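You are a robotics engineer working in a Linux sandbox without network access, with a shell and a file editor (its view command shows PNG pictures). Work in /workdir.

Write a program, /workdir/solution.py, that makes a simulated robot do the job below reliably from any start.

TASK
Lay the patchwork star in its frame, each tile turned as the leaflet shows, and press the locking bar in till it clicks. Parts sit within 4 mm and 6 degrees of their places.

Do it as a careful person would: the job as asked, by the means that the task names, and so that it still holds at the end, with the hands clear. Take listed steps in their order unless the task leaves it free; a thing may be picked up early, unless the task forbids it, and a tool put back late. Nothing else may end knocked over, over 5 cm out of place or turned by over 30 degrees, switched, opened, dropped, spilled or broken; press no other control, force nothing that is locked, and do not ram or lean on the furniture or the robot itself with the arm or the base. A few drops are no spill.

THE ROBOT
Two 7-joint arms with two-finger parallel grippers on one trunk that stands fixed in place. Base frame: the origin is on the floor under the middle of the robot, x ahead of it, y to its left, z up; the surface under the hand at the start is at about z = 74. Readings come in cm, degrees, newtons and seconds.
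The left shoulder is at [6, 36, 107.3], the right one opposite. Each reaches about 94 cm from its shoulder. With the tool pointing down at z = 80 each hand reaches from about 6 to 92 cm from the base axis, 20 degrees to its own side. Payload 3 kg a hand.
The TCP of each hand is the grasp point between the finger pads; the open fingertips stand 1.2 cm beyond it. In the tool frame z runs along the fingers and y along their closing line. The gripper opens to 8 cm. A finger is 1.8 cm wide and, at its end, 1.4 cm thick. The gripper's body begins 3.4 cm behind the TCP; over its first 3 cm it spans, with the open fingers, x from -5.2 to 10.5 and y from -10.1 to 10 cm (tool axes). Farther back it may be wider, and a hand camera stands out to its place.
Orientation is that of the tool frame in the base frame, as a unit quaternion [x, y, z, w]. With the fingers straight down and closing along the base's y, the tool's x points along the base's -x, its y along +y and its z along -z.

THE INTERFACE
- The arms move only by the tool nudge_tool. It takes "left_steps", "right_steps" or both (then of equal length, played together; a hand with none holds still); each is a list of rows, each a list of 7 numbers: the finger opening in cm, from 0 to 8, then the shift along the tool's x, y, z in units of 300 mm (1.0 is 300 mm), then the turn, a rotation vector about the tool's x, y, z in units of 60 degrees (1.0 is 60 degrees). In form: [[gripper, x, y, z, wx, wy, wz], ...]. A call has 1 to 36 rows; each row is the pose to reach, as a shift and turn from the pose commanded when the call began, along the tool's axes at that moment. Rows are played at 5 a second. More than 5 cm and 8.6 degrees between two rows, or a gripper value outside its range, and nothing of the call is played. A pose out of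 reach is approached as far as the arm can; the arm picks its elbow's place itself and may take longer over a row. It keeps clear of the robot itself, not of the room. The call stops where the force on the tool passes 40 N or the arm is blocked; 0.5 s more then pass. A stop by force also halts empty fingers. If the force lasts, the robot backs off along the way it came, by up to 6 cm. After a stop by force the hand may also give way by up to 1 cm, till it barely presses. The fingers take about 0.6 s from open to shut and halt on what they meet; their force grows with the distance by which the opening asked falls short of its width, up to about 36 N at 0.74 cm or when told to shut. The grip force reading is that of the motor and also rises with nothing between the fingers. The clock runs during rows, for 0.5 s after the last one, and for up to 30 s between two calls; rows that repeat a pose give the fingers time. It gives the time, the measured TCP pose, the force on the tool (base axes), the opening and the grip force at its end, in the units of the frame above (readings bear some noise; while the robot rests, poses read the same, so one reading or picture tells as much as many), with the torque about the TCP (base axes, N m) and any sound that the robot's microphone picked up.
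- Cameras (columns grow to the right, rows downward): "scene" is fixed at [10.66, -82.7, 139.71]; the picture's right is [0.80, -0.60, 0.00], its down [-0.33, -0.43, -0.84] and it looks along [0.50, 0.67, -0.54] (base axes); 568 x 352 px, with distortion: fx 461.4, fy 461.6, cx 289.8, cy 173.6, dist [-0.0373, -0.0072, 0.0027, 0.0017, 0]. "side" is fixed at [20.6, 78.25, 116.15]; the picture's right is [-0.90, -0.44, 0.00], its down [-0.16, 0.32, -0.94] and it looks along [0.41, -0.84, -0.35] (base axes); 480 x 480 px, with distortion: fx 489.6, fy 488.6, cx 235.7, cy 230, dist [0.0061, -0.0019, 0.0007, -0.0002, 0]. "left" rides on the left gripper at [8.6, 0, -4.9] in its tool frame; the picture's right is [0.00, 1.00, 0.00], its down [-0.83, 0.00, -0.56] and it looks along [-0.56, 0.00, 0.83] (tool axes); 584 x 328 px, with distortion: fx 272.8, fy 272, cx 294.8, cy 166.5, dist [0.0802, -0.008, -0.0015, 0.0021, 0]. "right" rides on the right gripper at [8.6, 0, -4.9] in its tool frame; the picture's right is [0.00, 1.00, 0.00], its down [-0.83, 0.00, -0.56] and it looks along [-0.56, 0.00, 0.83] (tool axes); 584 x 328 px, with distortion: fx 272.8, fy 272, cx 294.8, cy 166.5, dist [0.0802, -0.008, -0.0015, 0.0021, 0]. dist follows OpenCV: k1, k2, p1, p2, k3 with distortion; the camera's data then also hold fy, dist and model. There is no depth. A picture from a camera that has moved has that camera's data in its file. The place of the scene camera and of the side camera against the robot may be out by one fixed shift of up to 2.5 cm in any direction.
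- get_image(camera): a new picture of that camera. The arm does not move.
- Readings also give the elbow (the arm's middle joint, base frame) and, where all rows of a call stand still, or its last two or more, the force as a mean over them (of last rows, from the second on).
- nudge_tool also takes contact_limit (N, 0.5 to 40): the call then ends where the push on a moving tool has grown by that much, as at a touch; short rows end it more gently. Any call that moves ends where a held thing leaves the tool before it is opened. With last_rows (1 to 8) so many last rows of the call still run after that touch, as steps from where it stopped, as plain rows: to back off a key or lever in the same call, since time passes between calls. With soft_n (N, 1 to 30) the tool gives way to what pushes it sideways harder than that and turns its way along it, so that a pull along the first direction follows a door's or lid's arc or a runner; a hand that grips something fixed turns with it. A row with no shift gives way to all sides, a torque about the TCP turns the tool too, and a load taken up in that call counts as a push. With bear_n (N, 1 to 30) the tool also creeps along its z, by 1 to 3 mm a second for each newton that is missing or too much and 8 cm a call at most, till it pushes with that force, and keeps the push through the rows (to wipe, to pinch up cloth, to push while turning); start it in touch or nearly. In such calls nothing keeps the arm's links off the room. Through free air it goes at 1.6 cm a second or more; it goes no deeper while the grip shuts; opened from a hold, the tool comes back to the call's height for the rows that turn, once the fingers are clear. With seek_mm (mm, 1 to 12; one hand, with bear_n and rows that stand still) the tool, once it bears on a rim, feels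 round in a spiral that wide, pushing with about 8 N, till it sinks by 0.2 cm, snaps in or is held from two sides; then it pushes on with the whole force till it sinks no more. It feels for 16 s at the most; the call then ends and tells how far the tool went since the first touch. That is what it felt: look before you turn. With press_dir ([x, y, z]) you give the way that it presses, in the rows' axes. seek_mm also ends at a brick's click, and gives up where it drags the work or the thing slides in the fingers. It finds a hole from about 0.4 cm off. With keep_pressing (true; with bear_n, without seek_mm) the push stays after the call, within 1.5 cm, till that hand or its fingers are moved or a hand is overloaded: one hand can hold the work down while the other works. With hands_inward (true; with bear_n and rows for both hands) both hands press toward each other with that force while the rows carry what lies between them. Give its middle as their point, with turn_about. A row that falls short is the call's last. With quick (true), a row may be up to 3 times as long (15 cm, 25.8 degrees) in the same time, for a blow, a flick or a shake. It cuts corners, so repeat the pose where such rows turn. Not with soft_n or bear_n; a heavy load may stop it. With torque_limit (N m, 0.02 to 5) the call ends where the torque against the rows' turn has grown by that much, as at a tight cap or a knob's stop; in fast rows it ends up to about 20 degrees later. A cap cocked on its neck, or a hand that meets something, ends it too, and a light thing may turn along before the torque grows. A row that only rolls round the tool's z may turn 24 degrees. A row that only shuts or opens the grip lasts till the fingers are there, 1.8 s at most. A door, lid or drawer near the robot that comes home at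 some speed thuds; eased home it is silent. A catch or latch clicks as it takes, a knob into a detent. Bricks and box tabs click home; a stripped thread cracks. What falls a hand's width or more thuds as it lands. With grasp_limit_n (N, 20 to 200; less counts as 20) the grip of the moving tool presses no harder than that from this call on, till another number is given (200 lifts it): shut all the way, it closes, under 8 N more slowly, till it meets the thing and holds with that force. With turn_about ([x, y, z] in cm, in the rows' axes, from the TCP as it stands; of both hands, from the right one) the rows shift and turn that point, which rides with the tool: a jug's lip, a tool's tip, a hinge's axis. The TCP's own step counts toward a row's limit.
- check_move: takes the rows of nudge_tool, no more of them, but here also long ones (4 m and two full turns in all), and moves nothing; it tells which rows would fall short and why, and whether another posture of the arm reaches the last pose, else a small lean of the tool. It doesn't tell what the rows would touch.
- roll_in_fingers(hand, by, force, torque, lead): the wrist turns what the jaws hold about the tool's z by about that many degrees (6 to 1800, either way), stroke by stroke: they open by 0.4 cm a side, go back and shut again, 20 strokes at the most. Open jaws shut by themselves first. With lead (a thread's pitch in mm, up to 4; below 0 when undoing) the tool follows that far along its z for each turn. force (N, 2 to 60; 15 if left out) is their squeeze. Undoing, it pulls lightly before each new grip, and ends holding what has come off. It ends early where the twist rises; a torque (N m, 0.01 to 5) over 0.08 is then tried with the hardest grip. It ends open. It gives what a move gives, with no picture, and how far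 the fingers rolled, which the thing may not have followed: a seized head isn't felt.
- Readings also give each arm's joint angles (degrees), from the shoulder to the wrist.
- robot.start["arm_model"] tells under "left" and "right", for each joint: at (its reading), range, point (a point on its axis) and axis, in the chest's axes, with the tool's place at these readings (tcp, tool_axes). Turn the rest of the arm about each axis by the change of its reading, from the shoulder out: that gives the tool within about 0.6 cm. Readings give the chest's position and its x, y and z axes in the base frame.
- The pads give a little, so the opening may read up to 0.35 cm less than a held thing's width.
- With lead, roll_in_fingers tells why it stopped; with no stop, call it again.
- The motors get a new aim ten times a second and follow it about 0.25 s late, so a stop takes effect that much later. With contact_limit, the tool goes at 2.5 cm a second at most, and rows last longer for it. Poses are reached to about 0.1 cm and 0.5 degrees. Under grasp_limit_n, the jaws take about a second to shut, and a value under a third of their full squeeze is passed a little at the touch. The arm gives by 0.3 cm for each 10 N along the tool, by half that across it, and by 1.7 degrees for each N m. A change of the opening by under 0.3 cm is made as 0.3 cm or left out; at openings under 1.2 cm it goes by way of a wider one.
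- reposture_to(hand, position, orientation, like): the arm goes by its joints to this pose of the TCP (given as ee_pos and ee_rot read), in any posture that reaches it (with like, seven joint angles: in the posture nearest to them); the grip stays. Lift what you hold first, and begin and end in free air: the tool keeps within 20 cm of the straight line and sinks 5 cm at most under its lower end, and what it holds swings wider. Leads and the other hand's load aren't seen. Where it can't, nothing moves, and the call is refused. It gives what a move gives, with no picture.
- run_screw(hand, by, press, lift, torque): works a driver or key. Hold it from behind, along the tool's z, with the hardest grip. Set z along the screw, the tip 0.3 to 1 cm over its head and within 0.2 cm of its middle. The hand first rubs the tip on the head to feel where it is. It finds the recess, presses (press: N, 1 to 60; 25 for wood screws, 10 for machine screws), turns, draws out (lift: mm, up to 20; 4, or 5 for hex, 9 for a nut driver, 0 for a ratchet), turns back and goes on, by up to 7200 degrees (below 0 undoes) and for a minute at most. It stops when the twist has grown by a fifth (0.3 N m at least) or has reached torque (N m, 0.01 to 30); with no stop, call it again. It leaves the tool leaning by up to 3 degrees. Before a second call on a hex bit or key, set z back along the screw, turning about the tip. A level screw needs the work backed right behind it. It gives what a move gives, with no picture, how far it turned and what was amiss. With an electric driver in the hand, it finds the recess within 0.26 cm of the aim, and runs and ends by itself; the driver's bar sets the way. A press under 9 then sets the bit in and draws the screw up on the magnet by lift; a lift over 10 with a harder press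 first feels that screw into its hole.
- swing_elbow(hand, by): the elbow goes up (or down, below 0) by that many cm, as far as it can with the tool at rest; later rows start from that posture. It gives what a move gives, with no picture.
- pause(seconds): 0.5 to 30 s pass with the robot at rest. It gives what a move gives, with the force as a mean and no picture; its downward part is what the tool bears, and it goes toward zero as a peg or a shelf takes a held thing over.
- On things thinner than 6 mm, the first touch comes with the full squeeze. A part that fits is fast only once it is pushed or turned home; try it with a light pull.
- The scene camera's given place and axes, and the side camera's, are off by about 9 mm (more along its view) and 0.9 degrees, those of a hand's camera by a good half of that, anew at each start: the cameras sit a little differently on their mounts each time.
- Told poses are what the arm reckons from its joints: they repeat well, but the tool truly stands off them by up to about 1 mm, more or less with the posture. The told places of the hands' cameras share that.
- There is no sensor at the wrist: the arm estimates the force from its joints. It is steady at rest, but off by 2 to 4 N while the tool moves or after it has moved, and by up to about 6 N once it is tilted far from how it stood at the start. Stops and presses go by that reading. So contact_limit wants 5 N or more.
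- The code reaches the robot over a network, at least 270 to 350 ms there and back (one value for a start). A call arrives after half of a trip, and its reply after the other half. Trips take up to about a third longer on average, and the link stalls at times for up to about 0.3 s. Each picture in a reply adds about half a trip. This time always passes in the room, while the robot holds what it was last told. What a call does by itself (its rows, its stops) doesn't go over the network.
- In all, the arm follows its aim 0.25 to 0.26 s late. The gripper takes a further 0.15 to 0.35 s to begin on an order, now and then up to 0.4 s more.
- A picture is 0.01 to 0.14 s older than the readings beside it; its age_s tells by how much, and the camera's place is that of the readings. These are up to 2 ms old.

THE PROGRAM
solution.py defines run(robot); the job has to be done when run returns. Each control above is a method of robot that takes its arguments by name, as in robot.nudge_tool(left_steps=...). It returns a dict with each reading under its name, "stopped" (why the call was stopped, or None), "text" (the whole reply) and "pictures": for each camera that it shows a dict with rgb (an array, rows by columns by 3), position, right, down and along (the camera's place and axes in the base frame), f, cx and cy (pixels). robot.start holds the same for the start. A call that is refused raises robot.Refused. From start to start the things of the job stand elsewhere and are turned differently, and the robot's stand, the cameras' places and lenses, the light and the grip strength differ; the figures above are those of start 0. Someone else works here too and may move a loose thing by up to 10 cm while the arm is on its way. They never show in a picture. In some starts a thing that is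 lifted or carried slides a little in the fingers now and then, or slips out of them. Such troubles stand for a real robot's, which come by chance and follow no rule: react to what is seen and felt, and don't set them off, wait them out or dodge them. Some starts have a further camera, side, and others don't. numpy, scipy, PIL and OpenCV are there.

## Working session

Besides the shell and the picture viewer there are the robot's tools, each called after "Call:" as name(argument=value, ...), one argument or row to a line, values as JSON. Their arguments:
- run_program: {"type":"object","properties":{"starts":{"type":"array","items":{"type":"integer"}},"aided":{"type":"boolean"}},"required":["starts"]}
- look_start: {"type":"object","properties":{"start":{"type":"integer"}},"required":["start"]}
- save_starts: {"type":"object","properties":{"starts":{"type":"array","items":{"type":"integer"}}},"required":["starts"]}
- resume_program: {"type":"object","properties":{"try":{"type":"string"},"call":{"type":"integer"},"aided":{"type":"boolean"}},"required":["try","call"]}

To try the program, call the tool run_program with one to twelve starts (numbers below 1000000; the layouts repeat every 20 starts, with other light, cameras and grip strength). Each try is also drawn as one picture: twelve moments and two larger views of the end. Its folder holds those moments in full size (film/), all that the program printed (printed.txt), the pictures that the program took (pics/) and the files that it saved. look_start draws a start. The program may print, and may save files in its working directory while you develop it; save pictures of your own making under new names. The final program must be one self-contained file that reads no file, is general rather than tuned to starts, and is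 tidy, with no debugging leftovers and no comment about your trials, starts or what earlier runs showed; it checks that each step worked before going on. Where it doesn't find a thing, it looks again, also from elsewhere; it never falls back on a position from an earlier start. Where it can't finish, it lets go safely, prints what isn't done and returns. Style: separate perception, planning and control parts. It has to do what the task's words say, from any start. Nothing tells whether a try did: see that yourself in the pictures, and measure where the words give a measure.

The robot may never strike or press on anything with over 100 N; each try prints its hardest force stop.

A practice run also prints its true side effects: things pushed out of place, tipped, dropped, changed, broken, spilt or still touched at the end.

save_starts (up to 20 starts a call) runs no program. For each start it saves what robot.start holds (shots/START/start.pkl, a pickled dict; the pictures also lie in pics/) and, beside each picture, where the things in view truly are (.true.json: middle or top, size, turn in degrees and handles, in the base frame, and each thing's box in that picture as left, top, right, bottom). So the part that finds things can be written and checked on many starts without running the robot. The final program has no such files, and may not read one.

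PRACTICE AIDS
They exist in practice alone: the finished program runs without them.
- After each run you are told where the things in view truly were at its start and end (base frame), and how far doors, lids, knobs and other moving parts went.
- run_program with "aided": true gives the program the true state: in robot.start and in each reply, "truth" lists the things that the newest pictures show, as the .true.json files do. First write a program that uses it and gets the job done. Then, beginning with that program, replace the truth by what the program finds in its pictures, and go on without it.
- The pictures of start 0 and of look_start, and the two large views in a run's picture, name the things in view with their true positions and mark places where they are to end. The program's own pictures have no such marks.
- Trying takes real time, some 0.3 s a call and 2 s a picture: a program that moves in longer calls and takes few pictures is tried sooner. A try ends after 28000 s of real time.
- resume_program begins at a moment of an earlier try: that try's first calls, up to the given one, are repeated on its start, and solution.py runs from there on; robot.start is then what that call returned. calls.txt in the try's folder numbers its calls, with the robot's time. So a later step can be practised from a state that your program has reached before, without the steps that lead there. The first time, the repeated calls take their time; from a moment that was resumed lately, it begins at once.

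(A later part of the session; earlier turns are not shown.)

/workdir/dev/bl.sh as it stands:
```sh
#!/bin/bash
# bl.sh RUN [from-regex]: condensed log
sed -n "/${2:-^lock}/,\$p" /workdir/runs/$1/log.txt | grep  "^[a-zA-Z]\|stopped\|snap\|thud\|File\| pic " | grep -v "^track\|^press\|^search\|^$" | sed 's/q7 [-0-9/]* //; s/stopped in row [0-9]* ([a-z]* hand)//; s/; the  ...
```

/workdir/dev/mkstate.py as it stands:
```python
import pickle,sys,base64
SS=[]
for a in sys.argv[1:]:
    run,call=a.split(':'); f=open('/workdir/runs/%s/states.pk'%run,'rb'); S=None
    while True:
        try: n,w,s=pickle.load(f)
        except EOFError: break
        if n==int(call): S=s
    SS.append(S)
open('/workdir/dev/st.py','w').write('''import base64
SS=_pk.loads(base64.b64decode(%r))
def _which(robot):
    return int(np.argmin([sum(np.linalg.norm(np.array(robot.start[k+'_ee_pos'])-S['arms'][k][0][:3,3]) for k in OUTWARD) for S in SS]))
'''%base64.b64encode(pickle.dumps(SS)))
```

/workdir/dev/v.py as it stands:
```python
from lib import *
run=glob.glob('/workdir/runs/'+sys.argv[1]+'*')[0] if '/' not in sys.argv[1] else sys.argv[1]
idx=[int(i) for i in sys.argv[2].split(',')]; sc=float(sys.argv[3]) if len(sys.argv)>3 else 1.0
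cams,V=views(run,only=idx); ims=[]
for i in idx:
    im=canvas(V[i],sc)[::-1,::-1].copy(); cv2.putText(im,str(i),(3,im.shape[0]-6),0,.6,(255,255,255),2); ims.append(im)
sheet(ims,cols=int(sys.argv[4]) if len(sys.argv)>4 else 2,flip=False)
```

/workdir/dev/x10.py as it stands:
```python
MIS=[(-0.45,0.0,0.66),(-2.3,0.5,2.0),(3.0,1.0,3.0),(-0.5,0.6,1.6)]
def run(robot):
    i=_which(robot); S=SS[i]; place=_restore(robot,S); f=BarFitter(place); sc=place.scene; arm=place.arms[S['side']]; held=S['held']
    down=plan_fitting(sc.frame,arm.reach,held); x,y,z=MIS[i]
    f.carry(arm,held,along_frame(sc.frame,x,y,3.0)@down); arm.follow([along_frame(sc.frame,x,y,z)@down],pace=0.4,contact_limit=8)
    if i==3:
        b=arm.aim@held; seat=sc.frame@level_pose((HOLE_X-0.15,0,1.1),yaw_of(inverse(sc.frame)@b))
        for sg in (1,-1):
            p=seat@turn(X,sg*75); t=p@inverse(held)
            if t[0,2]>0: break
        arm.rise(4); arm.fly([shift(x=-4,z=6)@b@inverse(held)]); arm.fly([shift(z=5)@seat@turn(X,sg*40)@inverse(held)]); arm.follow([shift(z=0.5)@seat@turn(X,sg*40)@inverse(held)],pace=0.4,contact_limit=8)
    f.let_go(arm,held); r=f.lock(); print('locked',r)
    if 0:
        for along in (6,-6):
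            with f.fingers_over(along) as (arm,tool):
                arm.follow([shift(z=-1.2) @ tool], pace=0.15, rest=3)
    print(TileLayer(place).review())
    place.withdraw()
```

```bash
cd /workdir; for r in 015_start9 016_start16 017_start3 018_start12; do echo == $r; dev/bl.sh $r | grep -v "^measure_held\|^insert (\|review\|PRINT \[\]"; done
```

```text
== 015_start9
lock STATE #5
p0 p1 p2 find_bar -> True [57.85 -8.91 77.23] z-axis [ 0.2  -0.    0.98] x-axis [ 0.01 -1.   -0.  ]
find -> pegs [0.03 0.04 0.56] [-0.06  0.04  0.61]
rub -6.0
  #18 929s r (56.82 -14.95 79.96 y90 t0) e [-0.17  0.44 -1.  ] 0.5 F [ 0.9 -1.3  2.2] gap 0.00/0.0 : it sank and bears again, or is held from two sides
p3 p4 p5 find_bar -> True [57.73 -8.97 76.78] z-axis [-0.06 -0.    1.  ] x-axis [-0.  1.  0.]
find -> pegs [ 0.07 -0.01  0.11] [ 0.1  -0.01  0.12]
  #32 973s r (56.79 -8.96 78.01 y90 t0) e [0.03 0.03 0.82] 0.3 F [-5.6 -4.6 21.6] gap 0.00/0.0  snap
p6 p7 p8 find_bar -> True [57.71 -8.97 76.64] z-axis [-0.05 -0.    1.  ] x-axis [ 0. -1. -0.]
find -> pegs [ 0.06 -0.   -0.02] [ 0.07 -0.   -0.01]
PRINT locked True
== 016_start16
lock STATE #9
p0 p1 p2 find_bar -> True [60.2  1.  75.9] z-axis [ 0.02  0.   -1.  ] x-axis [ 0.01 -1.   -0.  ]
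find -> pegs [-2.36 -0.08  0.99] [-2.53 -0.08  1.04]
approach -> left bar (60.20 1.00 75.90 y-66.5 t178.7) cost 9.1 open 2.8 grip [-7.75 -0.   -1.3 ]
p3 put_down 
  #31 967s l (51.78 8.82 73.99 y-89 t0) e [0.12 0.02 2.26] 0.2 F [ 1.1 -1.5 -1. ] gap 1.50/0.6 : the force on the tool changed by as much as was asked
PRINT the locking bar: the hands didn't meet
p4 p5 p6 find_bar -> True [51.98  1.11 74.91] z-axis [ 0.02  0.   -1.  ] x-axis [ 0.01 -1.   -0.  ]
find -> pegs [-10.6    0.39   0.01] [-10.72   0.39   0.03]
approach -> left bar (51.98 1.11 74.91 y-81.7 t178.7) cost 7.5 open 2.8 grip [-7.75 -0.   -0.9 ]
p7 p8 fit_presented_bar -> 20 0.83 [-0.1   0.   -0.03] [-0.07  0.39  0.  ]
fit STATE #66 [-1.5  0.   1.7] z-axis [-0.  0. -1.] x-axis [ 1. -0. -0.]
p9 measure_held_bar -> [-1.52  0.    1.7 ] z-axis [-0.  0. -1.] x-axis [ 1. -0. -0.]
p10 p11 put_down 
  #78 1055s r (71.81 0.65 73.99 y-0 t1) e [0.05 0.02 6.8 ] 0.1 F [-0.4  1.   2.6] gap 1.47/0.6 : the force on the tool changed by as much as was asked
PRINT the locking bar: the pegs didn't find their holes
p12 p13 p14 find_bar -> True [73.45  0.63 79.21] z-axis [ 0. -0.  1.] x-axis [ 1. -0. -0.]
find -> pegs [-18.18 -27.29   2.54] [ -6.19 -38.73   2.51]
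approach -> left bar (73.45 0.63 79.21 y-0.2 t0.1) cost 10.5 open 2.8 grip [-7.75  0.    1.08]
p15 put_down 
  #101 1101s l (65.72 0.60 73.99 y-0 t14) e [ 0.02 -0.01  6.16] 0.2 F [ 1.4 -1.9  2.1] gap 1.50/0.6 : the force on the tool changed by as much as was asked
PRINT the locking bar: the hands didn't meet
p16 p17 p18 find_bar -> True [73.46  0.79 79.19] z-axis [ 0. -0.  1.] x-axis [ 1. -0. -0.]
find -> pegs [-18.18 -27.13   2.51] [ -6.2  -38.56   2.5 ]
approach -> left bar (73.46 0.79 79.19 y-0.1 t0.3) cost 10.5 open 2.8 grip [-7.75  0.    1.08]
p19 put_down 
  #122 1144s l (65.68 0.63 73.99 y-0 t14) e [ 0.01 -0.03  6.16] 0.3 F [ 1.2 -1.7 -0.1] gap 1.50/0.6 : the force on the tool changed by as much as was asked
PRINT the locking bar: the hands didn't meet
p20 p21 p22 find_bar -> True [73.47  0.71 79.21] z-axis [ 0. -0.  1.] x-axis [ 1.    0.01 -0.  ]
find -> pegs [-18.16 -27.26   2.54] [ -6.18 -38.59   2.52]
approach -> left bar (73.47 0.71 79.21 y0.3 t0.2) cost 10.5 open 2.8 grip [-7.75  0.    1.08]
p23 put_down 
  #143 1188s l (65.65 0.61 73.99 y0 t14) e [ 0.   -0.04  6.18] 0.4 F [ 1.5 -2.6  3.4] gap 1.50/0.6 : the force on the tool changed by as much as was asked
PRINT the locking bar: the hands didn't meet
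p24 p25 p26 find_bar -> True [73.41  0.7  79.18] z-axis [0. 0. 1.] x-axis [ 1.    0.01 -0.  ]
find -> pegs [-18.22 -27.31   2.51] [ -6.25 -38.59   2.49]
approach -> left bar (73.41 0.70 79.18 y0.6 t0.2) cost 10.5 open 2.8 grip [-7.75  0.    1.08]
p27 put_down 
  #164 1231s l (65.61 0.54 73.99 y0 t14) e [ 0.   -0.02  6.09] 0.4 F [ 0.6 -3.   2.5] gap 1.50/0.6 : the force on the tool changed by as much as was asked
PRINT the locking bar: the hands didn't meet
p28 p29 p30 find_bar -> True [73.44  0.74 79.19] z-axis [ 0. -0.  1.] x-axis [ 1.    0.01 -0.  ]
find -> pegs [-18.19 -27.28   2.51] [ -6.21 -38.52   2.5 ]
approach -> left bar (73.44 0.74 79.19 y0.8 t0.1) cost 10.5 open 2.8 grip [-7.75  0.    1.08]
p31 put_down 
  #185 1274s l (65.63 0.63 73.99 y1 t14) e [ 0.03 -0.05  6.23] 0.3 F [-0.1 -4.2  0.3] gap 1.50/0.6 : the force on the tool changed by as much as was asked
PRINT the locking bar: the hands didn't meet
p32 p33 p34 find_bar -> True [73.34  2.02 78.41] z-axis [-0.1   0.99 -0.01] x-axis [ 0.99  0.1  -0.  ]
find -> pegs [-18.16 -27.43   2.63] [ -6.3  -37.61   2.63]
approach -> left bar (73.34 2.02 78.41 y5.8 t90.5) cost 9.7 open 3.1 grip [-7.75 -0.76  0.  ]
p35 put_down 
  #206 1317s l (65.76 1.38 73.99 y6 t0) e [-0.01 -0.01  5.15] 0.2 F [ 2.5 -1.9  0.9] gap 1.74/0.6 : the force on the tool changed by as much as was asked
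PRINT the locking bar: the hands didn't meet
p36 p37 p38 find_bar -> True [73.42  2.14 78.41] z-axis [-0.1   1.   -0.01] x-axis [ 1.   0.1 -0. ]
find -> pegs [-13.59 -31.37   2.65] [ -2.15 -39.75   2.62]
approach -> left bar (73.42 2.14 78.41 y5.6 t90.5) cost 9.7 open 3.1 grip [-7.75 -0.76  0.  ]
p39 put_down 
  #227 1358s l (66.45 2.98 73.99 y6 t0) e [0.05 0.02 5.21] 0.2 F [ 1.9 -2.9  1. ] gap 1.74/0.6 : the force on the tool changed by as much as was asked
PRINT the locking bar: the hands didn't meet
p40 p41 p42 find_bar -> True [74.15  3.78 78.42] z-axis [-0.1  1.  -0. ] x-axis [ 1.   0.1 -0. ]
find -> pegs [-13.22 -29.62   2.64] [ -1.78 -37.99   2.64]
approach -> left bar (74.15 3.78 78.42 y5.5 t90.2) cost 9.7 open 3.1 grip [-7.75 -0.76  0.  ]
p43 put_down 
  #248 1399s l (66.45 3.00 73.99 y5 t0) e [0.05 0.03 5.22] 0.3 F [ 2.4 -0.6  1.5] gap 1.71/0.6 : the force on the tool changed by as much as was asked
PRINT the locking bar: the hands didn't meet
p44 p45 p46 find_bar -> True [74.04  3.78 78.39] z-axis [-0.09  1.    0.  ] x-axis [1.   0.09 0.  ]
find -> pegs [-13.33 -29.62   2.59] [ -1.88 -38.04   2.62]
approach -> left bar (74.04 3.78 78.39 y5.2 t90.0) cost 9.7 open 3.1 grip [-7.75 -0.76  0.  ]
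p47 put_down 
  #269 1444s l (66.45 3.02 73.99 y5 t0) e [-0.01 -0.02  5.11] 0.1 F [ 1.2 -2.2  1.6] gap 1.74/0.6 : the force on the tool changed by as much as was asked
PRINT the locking bar: the hands didn't meet
p48 p49 p50 find_bar -> True [74.1   3.76 78.41] z-axis [-0.09  1.    0.  ] x-axis [ 1.    0.09 -0.  ]
find -> pegs [-13.27 -29.64   2.63] [ -1.82 -38.04   2.62]
approach -> left bar (74.10 3.76 78.41 y5.4 t89.8) cost 9.7 open 3.1 grip [-7.75 -0.76  0.  ]
p51 put_down 
  #290 1488s l (66.45 3.02 73.99 y5 t0) e [ 0.   -0.03  5.22] 0.2 F [ 3.  -1.3  0.5] gap 1.71/0.6 : the force on the tool changed by as much as was asked
PRINT the locking bar: the hands didn't meet
p52 p53 p54 find_bar -> True [74.08  3.77 78.41] z-axis [-0.09  1.    0.  ] x-axis [1.   0.09 0.  ]
find -> pegs [-13.28 -29.63   2.62] [ -1.84 -38.03   2.62]
approach -> left bar (74.08 3.77 78.41 y5.4 t89.9) cost 9.7 open 3.1 grip [-7.75 -0.76  0.  ]
p55 put_down 
  #311 1530s l (66.45 3.01 73.99 y5 t0) e [0.02 0.03 5.17] 0.3 F [ 1.4 -2.8  0. ] gap 1.74/0.6 : the force on the tool changed by as much as was asked
PRINT the locking bar: the hands didn't meet
p56 p57 p58 find_bar -> True [74.09  3.8  78.39] z-axis [-0.09  1.    0.01] x-axis [1.   0.09 0.  ]
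find -> pegs [-13.3  -29.58   2.6 ] [ -1.83 -38.03   2.61]
approach -> left bar (74.09 3.80 78.39 y5.1 t89.7) cost 9.7 open 3.1 grip [-7.75 -0.76  0.  ]
p59 put_down 
  #332 1570s l (66.45 3.03 73.99 y5 t0) e [ 0.02 -0.01  5.15] 0.2 F [-0.6 -3.   0.4] gap 1.74/0.6 : the force on the tool changed by as much as was asked
PRINT the locking bar: the hands didn't meet
p60 p61 p62 find_bar -> True [74.03  3.78 78.42] z-axis [-0.09  1.    0.  ] x-axis [1.   0.09 0.  ]
find -> pegs [-13.34 -29.62   2.62] [ -1.89 -38.04   2.65]
approach -> left bar (74.03 3.78 78.42 y5.1 t89.7) cost 9.7 open 3.1 grip [-7.75 -0.76  0.  ]
p63 put_down 
  #353 1611s l (66.45 2.98 73.99 y6 t0) e [-0.08 -0.07  5.16] 0.2 F [ 2.  -0.9  1.4] gap 1.74/0.6 : the force on the tool changed by as much as was asked
PRINT the locking bar: the hands didn't meet
p64 p65 p66 find_bar -> True [74.09  3.68 78.42] z-axis [-0.09  1.    0.  ] x-axis [1.   0.09 0.  ]
find -> pegs [-13.26 -29.71   2.63] [ -1.81 -38.13   2.64]
approach -> left bar (74.09 3.68 78.42 y5.3 t89.8) cost 9.7 open 3.1 grip [-7.75 -0.76  0.  ]
p67 put_down 
  #374 1657s l (66.45 3.03 73.99 y5 t0) e [0.04 0.03 5.25] 0.5 F [ 1.7 -2.4  1.5] gap 1.71/0.6 : the force on the tool changed by as much as was asked
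PRINT the locking bar: the hands didn't meet
p68 p69 p70 find_bar -> True [74.06  3.83 78.4 ] z-axis [-0.09  1.    0.  ] x-axis [1.   0.09 0.  ]
find -> pegs [-13.33 -29.56   2.61] [ -1.87 -38.     2.62]
approach -> left bar (74.06 3.83 78.40 y5.1 t89.9) cost 9.7 open 3.1 grip [-7.75 -0.76  0.  ]
p71 put_down 
  #395 1699s l (66.45 3.02 73.99 y5 t0) e [ 0.04 -0.05  5.09] 0.3 F [ 1.1 -3.9  2.7] gap 1.74/0.6 : the force on the tool changed by as much as was asked
PRINT the locking bar: the hands didn't meet
p72 p73 p74 find_bar -> True [74.07  3.75 78.4 ] z-axis [-0.09  1.    0.  ] x-axis [1.   0.09 0.  ]
find -> pegs [-13.3  -29.64   2.6 ] [ -1.85 -38.06   2.62]
approach -> left bar (74.07 3.75 78.40 y5.2 t89.8) cost 9.7 open 3.1 grip [-7.75 -0.76  0.  ]
p75 put_down 
  #416 1742s l (66.44 3.05 73.99 y5 t0) e [0.04 0.05 5.22] 0.2 F [ 1.6 -4.4  1.1] gap 1.71/0.6 : the force on the tool changed by as much as was asked
PRINT the locking bar: the hands didn't meet
p76 p77 p78 find_bar -> True [74.05  3.82 78.4 ] z-axis [-0.09  1.    0.  ] x-axis [1.   0.09 0.  ]
find -> pegs [-13.44 -29.39   2.6 ] [ -1.95 -37.92   2.62]
approach -> left bar (74.05 3.82 78.40 y4.8 t89.8) cost 9.7 open 3.1 grip [-7.75 -0.76  0.  ]
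p79 put_down 
  #437 1785s l (66.49 2.91 73.99 y5 t0) e [ 0.03 -0.05  5.12] 0.2 F [ 2.4 -1.8  0.5] gap 1.74/0.6 : the force on the tool changed by as much as was asked
PRINT the locking bar: the hands didn't meet
p80 p81 p82 find_bar -> True [74.16  3.6  78.41] z-axis [-0.09  1.    0.01] x-axis [1.   0.09 0.  ]
find -> pegs [-13.52 -29.43   2.62] [ -2.02 -38.01   2.62]
approach -> left bar (74.16 3.60 78.41 y5.1 t89.7) cost 9.7 open 3.1 grip [-7.75 -0.76  0.  ]
p83 put_down 
  #458 1824s l (66.69 2.75 73.99 y5 t0) e [-0.02 -0.13  5.22] 0.4 F [ 1.6 -0.7  2.4] gap 1.71/0.6 : the force on the tool changed by as much as was asked
PRINT the locking bar: the hands didn't meet
p84 p85 p86 find_bar -> True [74.33  3.46 78.4 ] z-axis [-0.09  1.    0.  ] x-axis [1.   0.09 0.  ]
find -> pegs [-15.69 -28.03   2.59] [ -3.94 -37.56   2.62]
approach -> left bar (74.33 3.46 78.40 y5.3 t89.8) cost 9.7 open 3.1 grip [-7.75 -0.76  0.  ]
p87 put_down 
  #479 1868s l (67.41 3.07 73.99 y5 t0) e [-0.01  0.02  5.07] 0.5 F [ 2.2 -3.1  2.2] gap 1.74/0.6 : the force on the tool changed by as much as was asked
PRINT the locking bar: the hands didn't meet
p88 p89 p90 find_bar -> True [75.02  3.82 78.41] z-axis [-0.09  1.   -0.01] x-axis [ 1.    0.09 -0.  ]
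find -> pegs [-15.04 -27.58   2.64] [ -3.29 -37.13   2.61]
approach -> left bar (75.02 3.82 78.41 y5.4 t90.4) cost 9.7 open 3.1 grip [-7.75 -0.76  0.  ]
p91 put_down 
  #500 1911s l (67.41 3.10 73.99 y5 t0) e [-0.01  0.02  5.15] 0.3 F [ 0.8 -1.1  1.9] gap 1.74/0.6 : the force on the tool changed by as much as was asked
PRINT the locking bar: the hands didn't meet
p92 p93 p94 find_bar -> True [75.08  3.88 78.41] z-axis [-0.09  1.    0.  ] x-axis [ 1.    0.09 -0.  ]
find -> pegs [-15.   -27.5    2.63] [ -3.24 -37.09   2.62]
approach -> left bar (75.08 3.88 78.41 y5.1 t89.9) cost 9.7 open 3.1 grip [-7.75 -0.76  0.  ]
p95 put_down 
  #521 1958s l (67.41 3.09 73.99 y5 t0) e [-0.01 -0.    5.15] 0.4 F [-0.2 -2.3  0.8] gap 1.74/0.6 : the force on the tool changed by as much as was asked
PRINT the locking bar: the hands didn't meet
p96 p97 p98 find_bar -> True [75.09  3.81 78.39] z-axis [-0.09  1.   -0.  ] x-axis [ 1.    0.09 -0.  ]
find -> pegs [-14.98 -27.58   2.63] [ -3.23 -37.14   2.59]
approach -> left bar (75.09 3.81 78.39 y5.4 t90.2) cost 9.7 open 3.1 grip [-7.75 -0.76  0.  ]
p99 put_down 
  #542 2005s l (67.41 3.09 73.99 y5 t0) e [ 0.05 -0.05  5.22] 0.2 F [ 0.3 -1.5  3.7] gap 1.71/0.6 : the force on the tool changed by as much as was asked
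PRINT the locking bar: the hands didn't meet
PRINT locked False
PRINT [Cell(row=0, column=0, kind='plain', yaw=0), Cell(row=0, column=1, kind='star', yaw=90), Cell(row=0, column=2, kind='star', yaw=180), Cell(row=0, column=3, kind='plain', yaw=0), Cell(row=1, colu
== 017_start3
lock STATE #5
p0 p1 p2 find_bar -> True [55.49  1.73 76.53] z-axis [-0.04  0.    1.  ] x-axis [ 0. -1.  0.]
find -> pegs [-2.07  0.62 -0.05] [-2.09  0.62 -0.09]
approach -> left bar (55.49 1.73 76.53 y-89.9 t2.2) cost 0.6 open 2.2 grip [-1.5  0.   1.7]
p3 fit STATE #24 [-1.5  0.   1.7] z-axis [-0. -0. -1.] x-axis [-1.  0.  0.]
p4 measure_held_bar -> [-1.48  0.    1.7 ] z-axis [-0. -0. -1.] x-axis [-1.  0.  0.]
  #29 894s l (57.60 2.59 79.40 y-90 t0) e [-0.03 -0.08 -0.57] 0.4 F [-0.6 -0.2  1.6] gap 1.43/0.6 : it sank and bears again, or is held from two sides
insert -> True
p5 p6 p7 find_bar -> True [57.58  1.07 76.75] z-axis [-0.03 -0.01  1.  ] x-axis [ 0.   -1.   -0.01]
find -> pegs [-0.01 -0.01  0.11] [ 0.01 -0.02  0.18]
  #44 930s l (56.71 1.09 77.95 y-90 t0) e [-0.05 -0.01  0.88] 0.3 F [-6.8  5.9 20.6] gap 0.00/0.0  snap
p8 p9 p10 find_bar -> True [57.61  1.1  76.63] z-axis [-0.05  0.    1.  ] x-axis [-0. -1.  0.]
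find -> pegs [0.04 0.02 0.04] [0.06 0.02 0.02]
PRINT locked True
p11 p12 measure_laid -> off [0.06 0.04] -0.3
p13 measure_laid -> off [-0.02  0.09] 0.1
== 018_start12
lock STATE #5
p0 p1 p2 find_bar -> True [60.67 -7.85 79.2 ] z-axis [-0.02 -0.    1.  ] x-axis [-0. -1. -0.]
find -> pegs [3.04 1.11 2.51] [3.05 1.11 2.53]
approach -> left bar (60.67 -7.85 79.20 y-90.1 t1.0) cost 0.0 open 2.8 grip [-1.5  0.   1.7]
p3 fit STATE #24 [-1.5  0.   1.7] z-axis [-0.  0. -1.] x-axis [-1.  0.  0.]
p4 measure_held_bar -> [-1.56  0.    1.78] z-axis [ 0.  0. -1.] x-axis [-1.  0. -0.]
  #29 954s l (57.48 -7.35 79.55 y-90 t1) e [-0.1   0.02 -0.79] 0.4 F [-0.6 -0.6  1.1] gap 1.43/0.6 : it sank and bears again, or is held from two sides
insert -> True
p5 p6 p7 find_bar -> True [57.52 -8.92 76.81] z-axis [-0.06 -0.    1.  ] x-axis [ 0. -1. -0.]
find -> pegs [0.06 0.02 0.13] [0.05 0.02 0.14]
  #46 1000s r (56.61 -8.94 78.02 y90 t0) e [-0.01  0.05  0.78] 0.5 F [-7.5 -4.5 20. ] gap 0.00/0.0  snap
p8 p9 p10 find_bar -> True [57.52 -8.94 76.68] z-axis [-0.04 -0.    1.  ] x-axis [ 0. -1. -0.]
find -> pegs [ 0.05 -0.    0.  ] [ 0.03 -0.    0.  ]
PRINT locked True
```

```bash
cd /workdir
grep -n "track_frame" runs/016_start16/log.txt | head -6; sed -n '/^fit STATE/,/^put_down/p' runs/016_start16/log.txt | head -14 | cut -c1-150; python3 dev/v.py runs/016_start16 3,9,10,11 1 2
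```

```text
17:track_frame -> True (72.38 1.09 75.79 y0.1 t0.0)
42:track_frame -> True (72.38 0.72 75.79 y0.0 t0.0)
67:track_frame -> False (72.38 0.72 75.79 y0.0 t0.0)
86:track_frame -> True (97.02 32.50 75.78 y-2.9 t0.0)
108:track_frame -> True (97.02 32.50 75.78 y-2.9 t0.0)
130:track_frame -> True (97.02 32.50 75.78 y-2.9 t0.0)
fit STATE #66 [-1.5  0.   1.7] z-axis [-0.  0. -1.] x-axis [ 1. -0. -0.]
  #68 1038s r (60.32 -0.78 80.39 y90 t0) e [ 0.07  0.08 -0.02] 0.3 F [ 0.2 -0.1  2.5] gap 1.47/0.6 q7 -58/57  
  #69 pic 9 right
measure_held_bar -> [-1.52  0.    1.7 ] z-axis [-0.  0. -1.] x-axis [ 1. -0. -0.]
track_frame -> False (72.38 0.72 75.79 y0.0 t0.0)
  #71 1044s r (64.66 8.72 104.69 y0 t5) e [0.03 0.09 0.02] 0.5 F [-0.2  0.5  1.1] gap 1.47/0.6 q7 32/-37  
  #72 pic 10 right
  #74 1048s r (64.66 -7.28 104.69 y0 t5) e [-0.04  0.13  0.  ] 0.6 F [0.7 1.7 0.6] gap 1.47/0.6 q7 20/-26  
  #75 pic 11 right
put_down 
```

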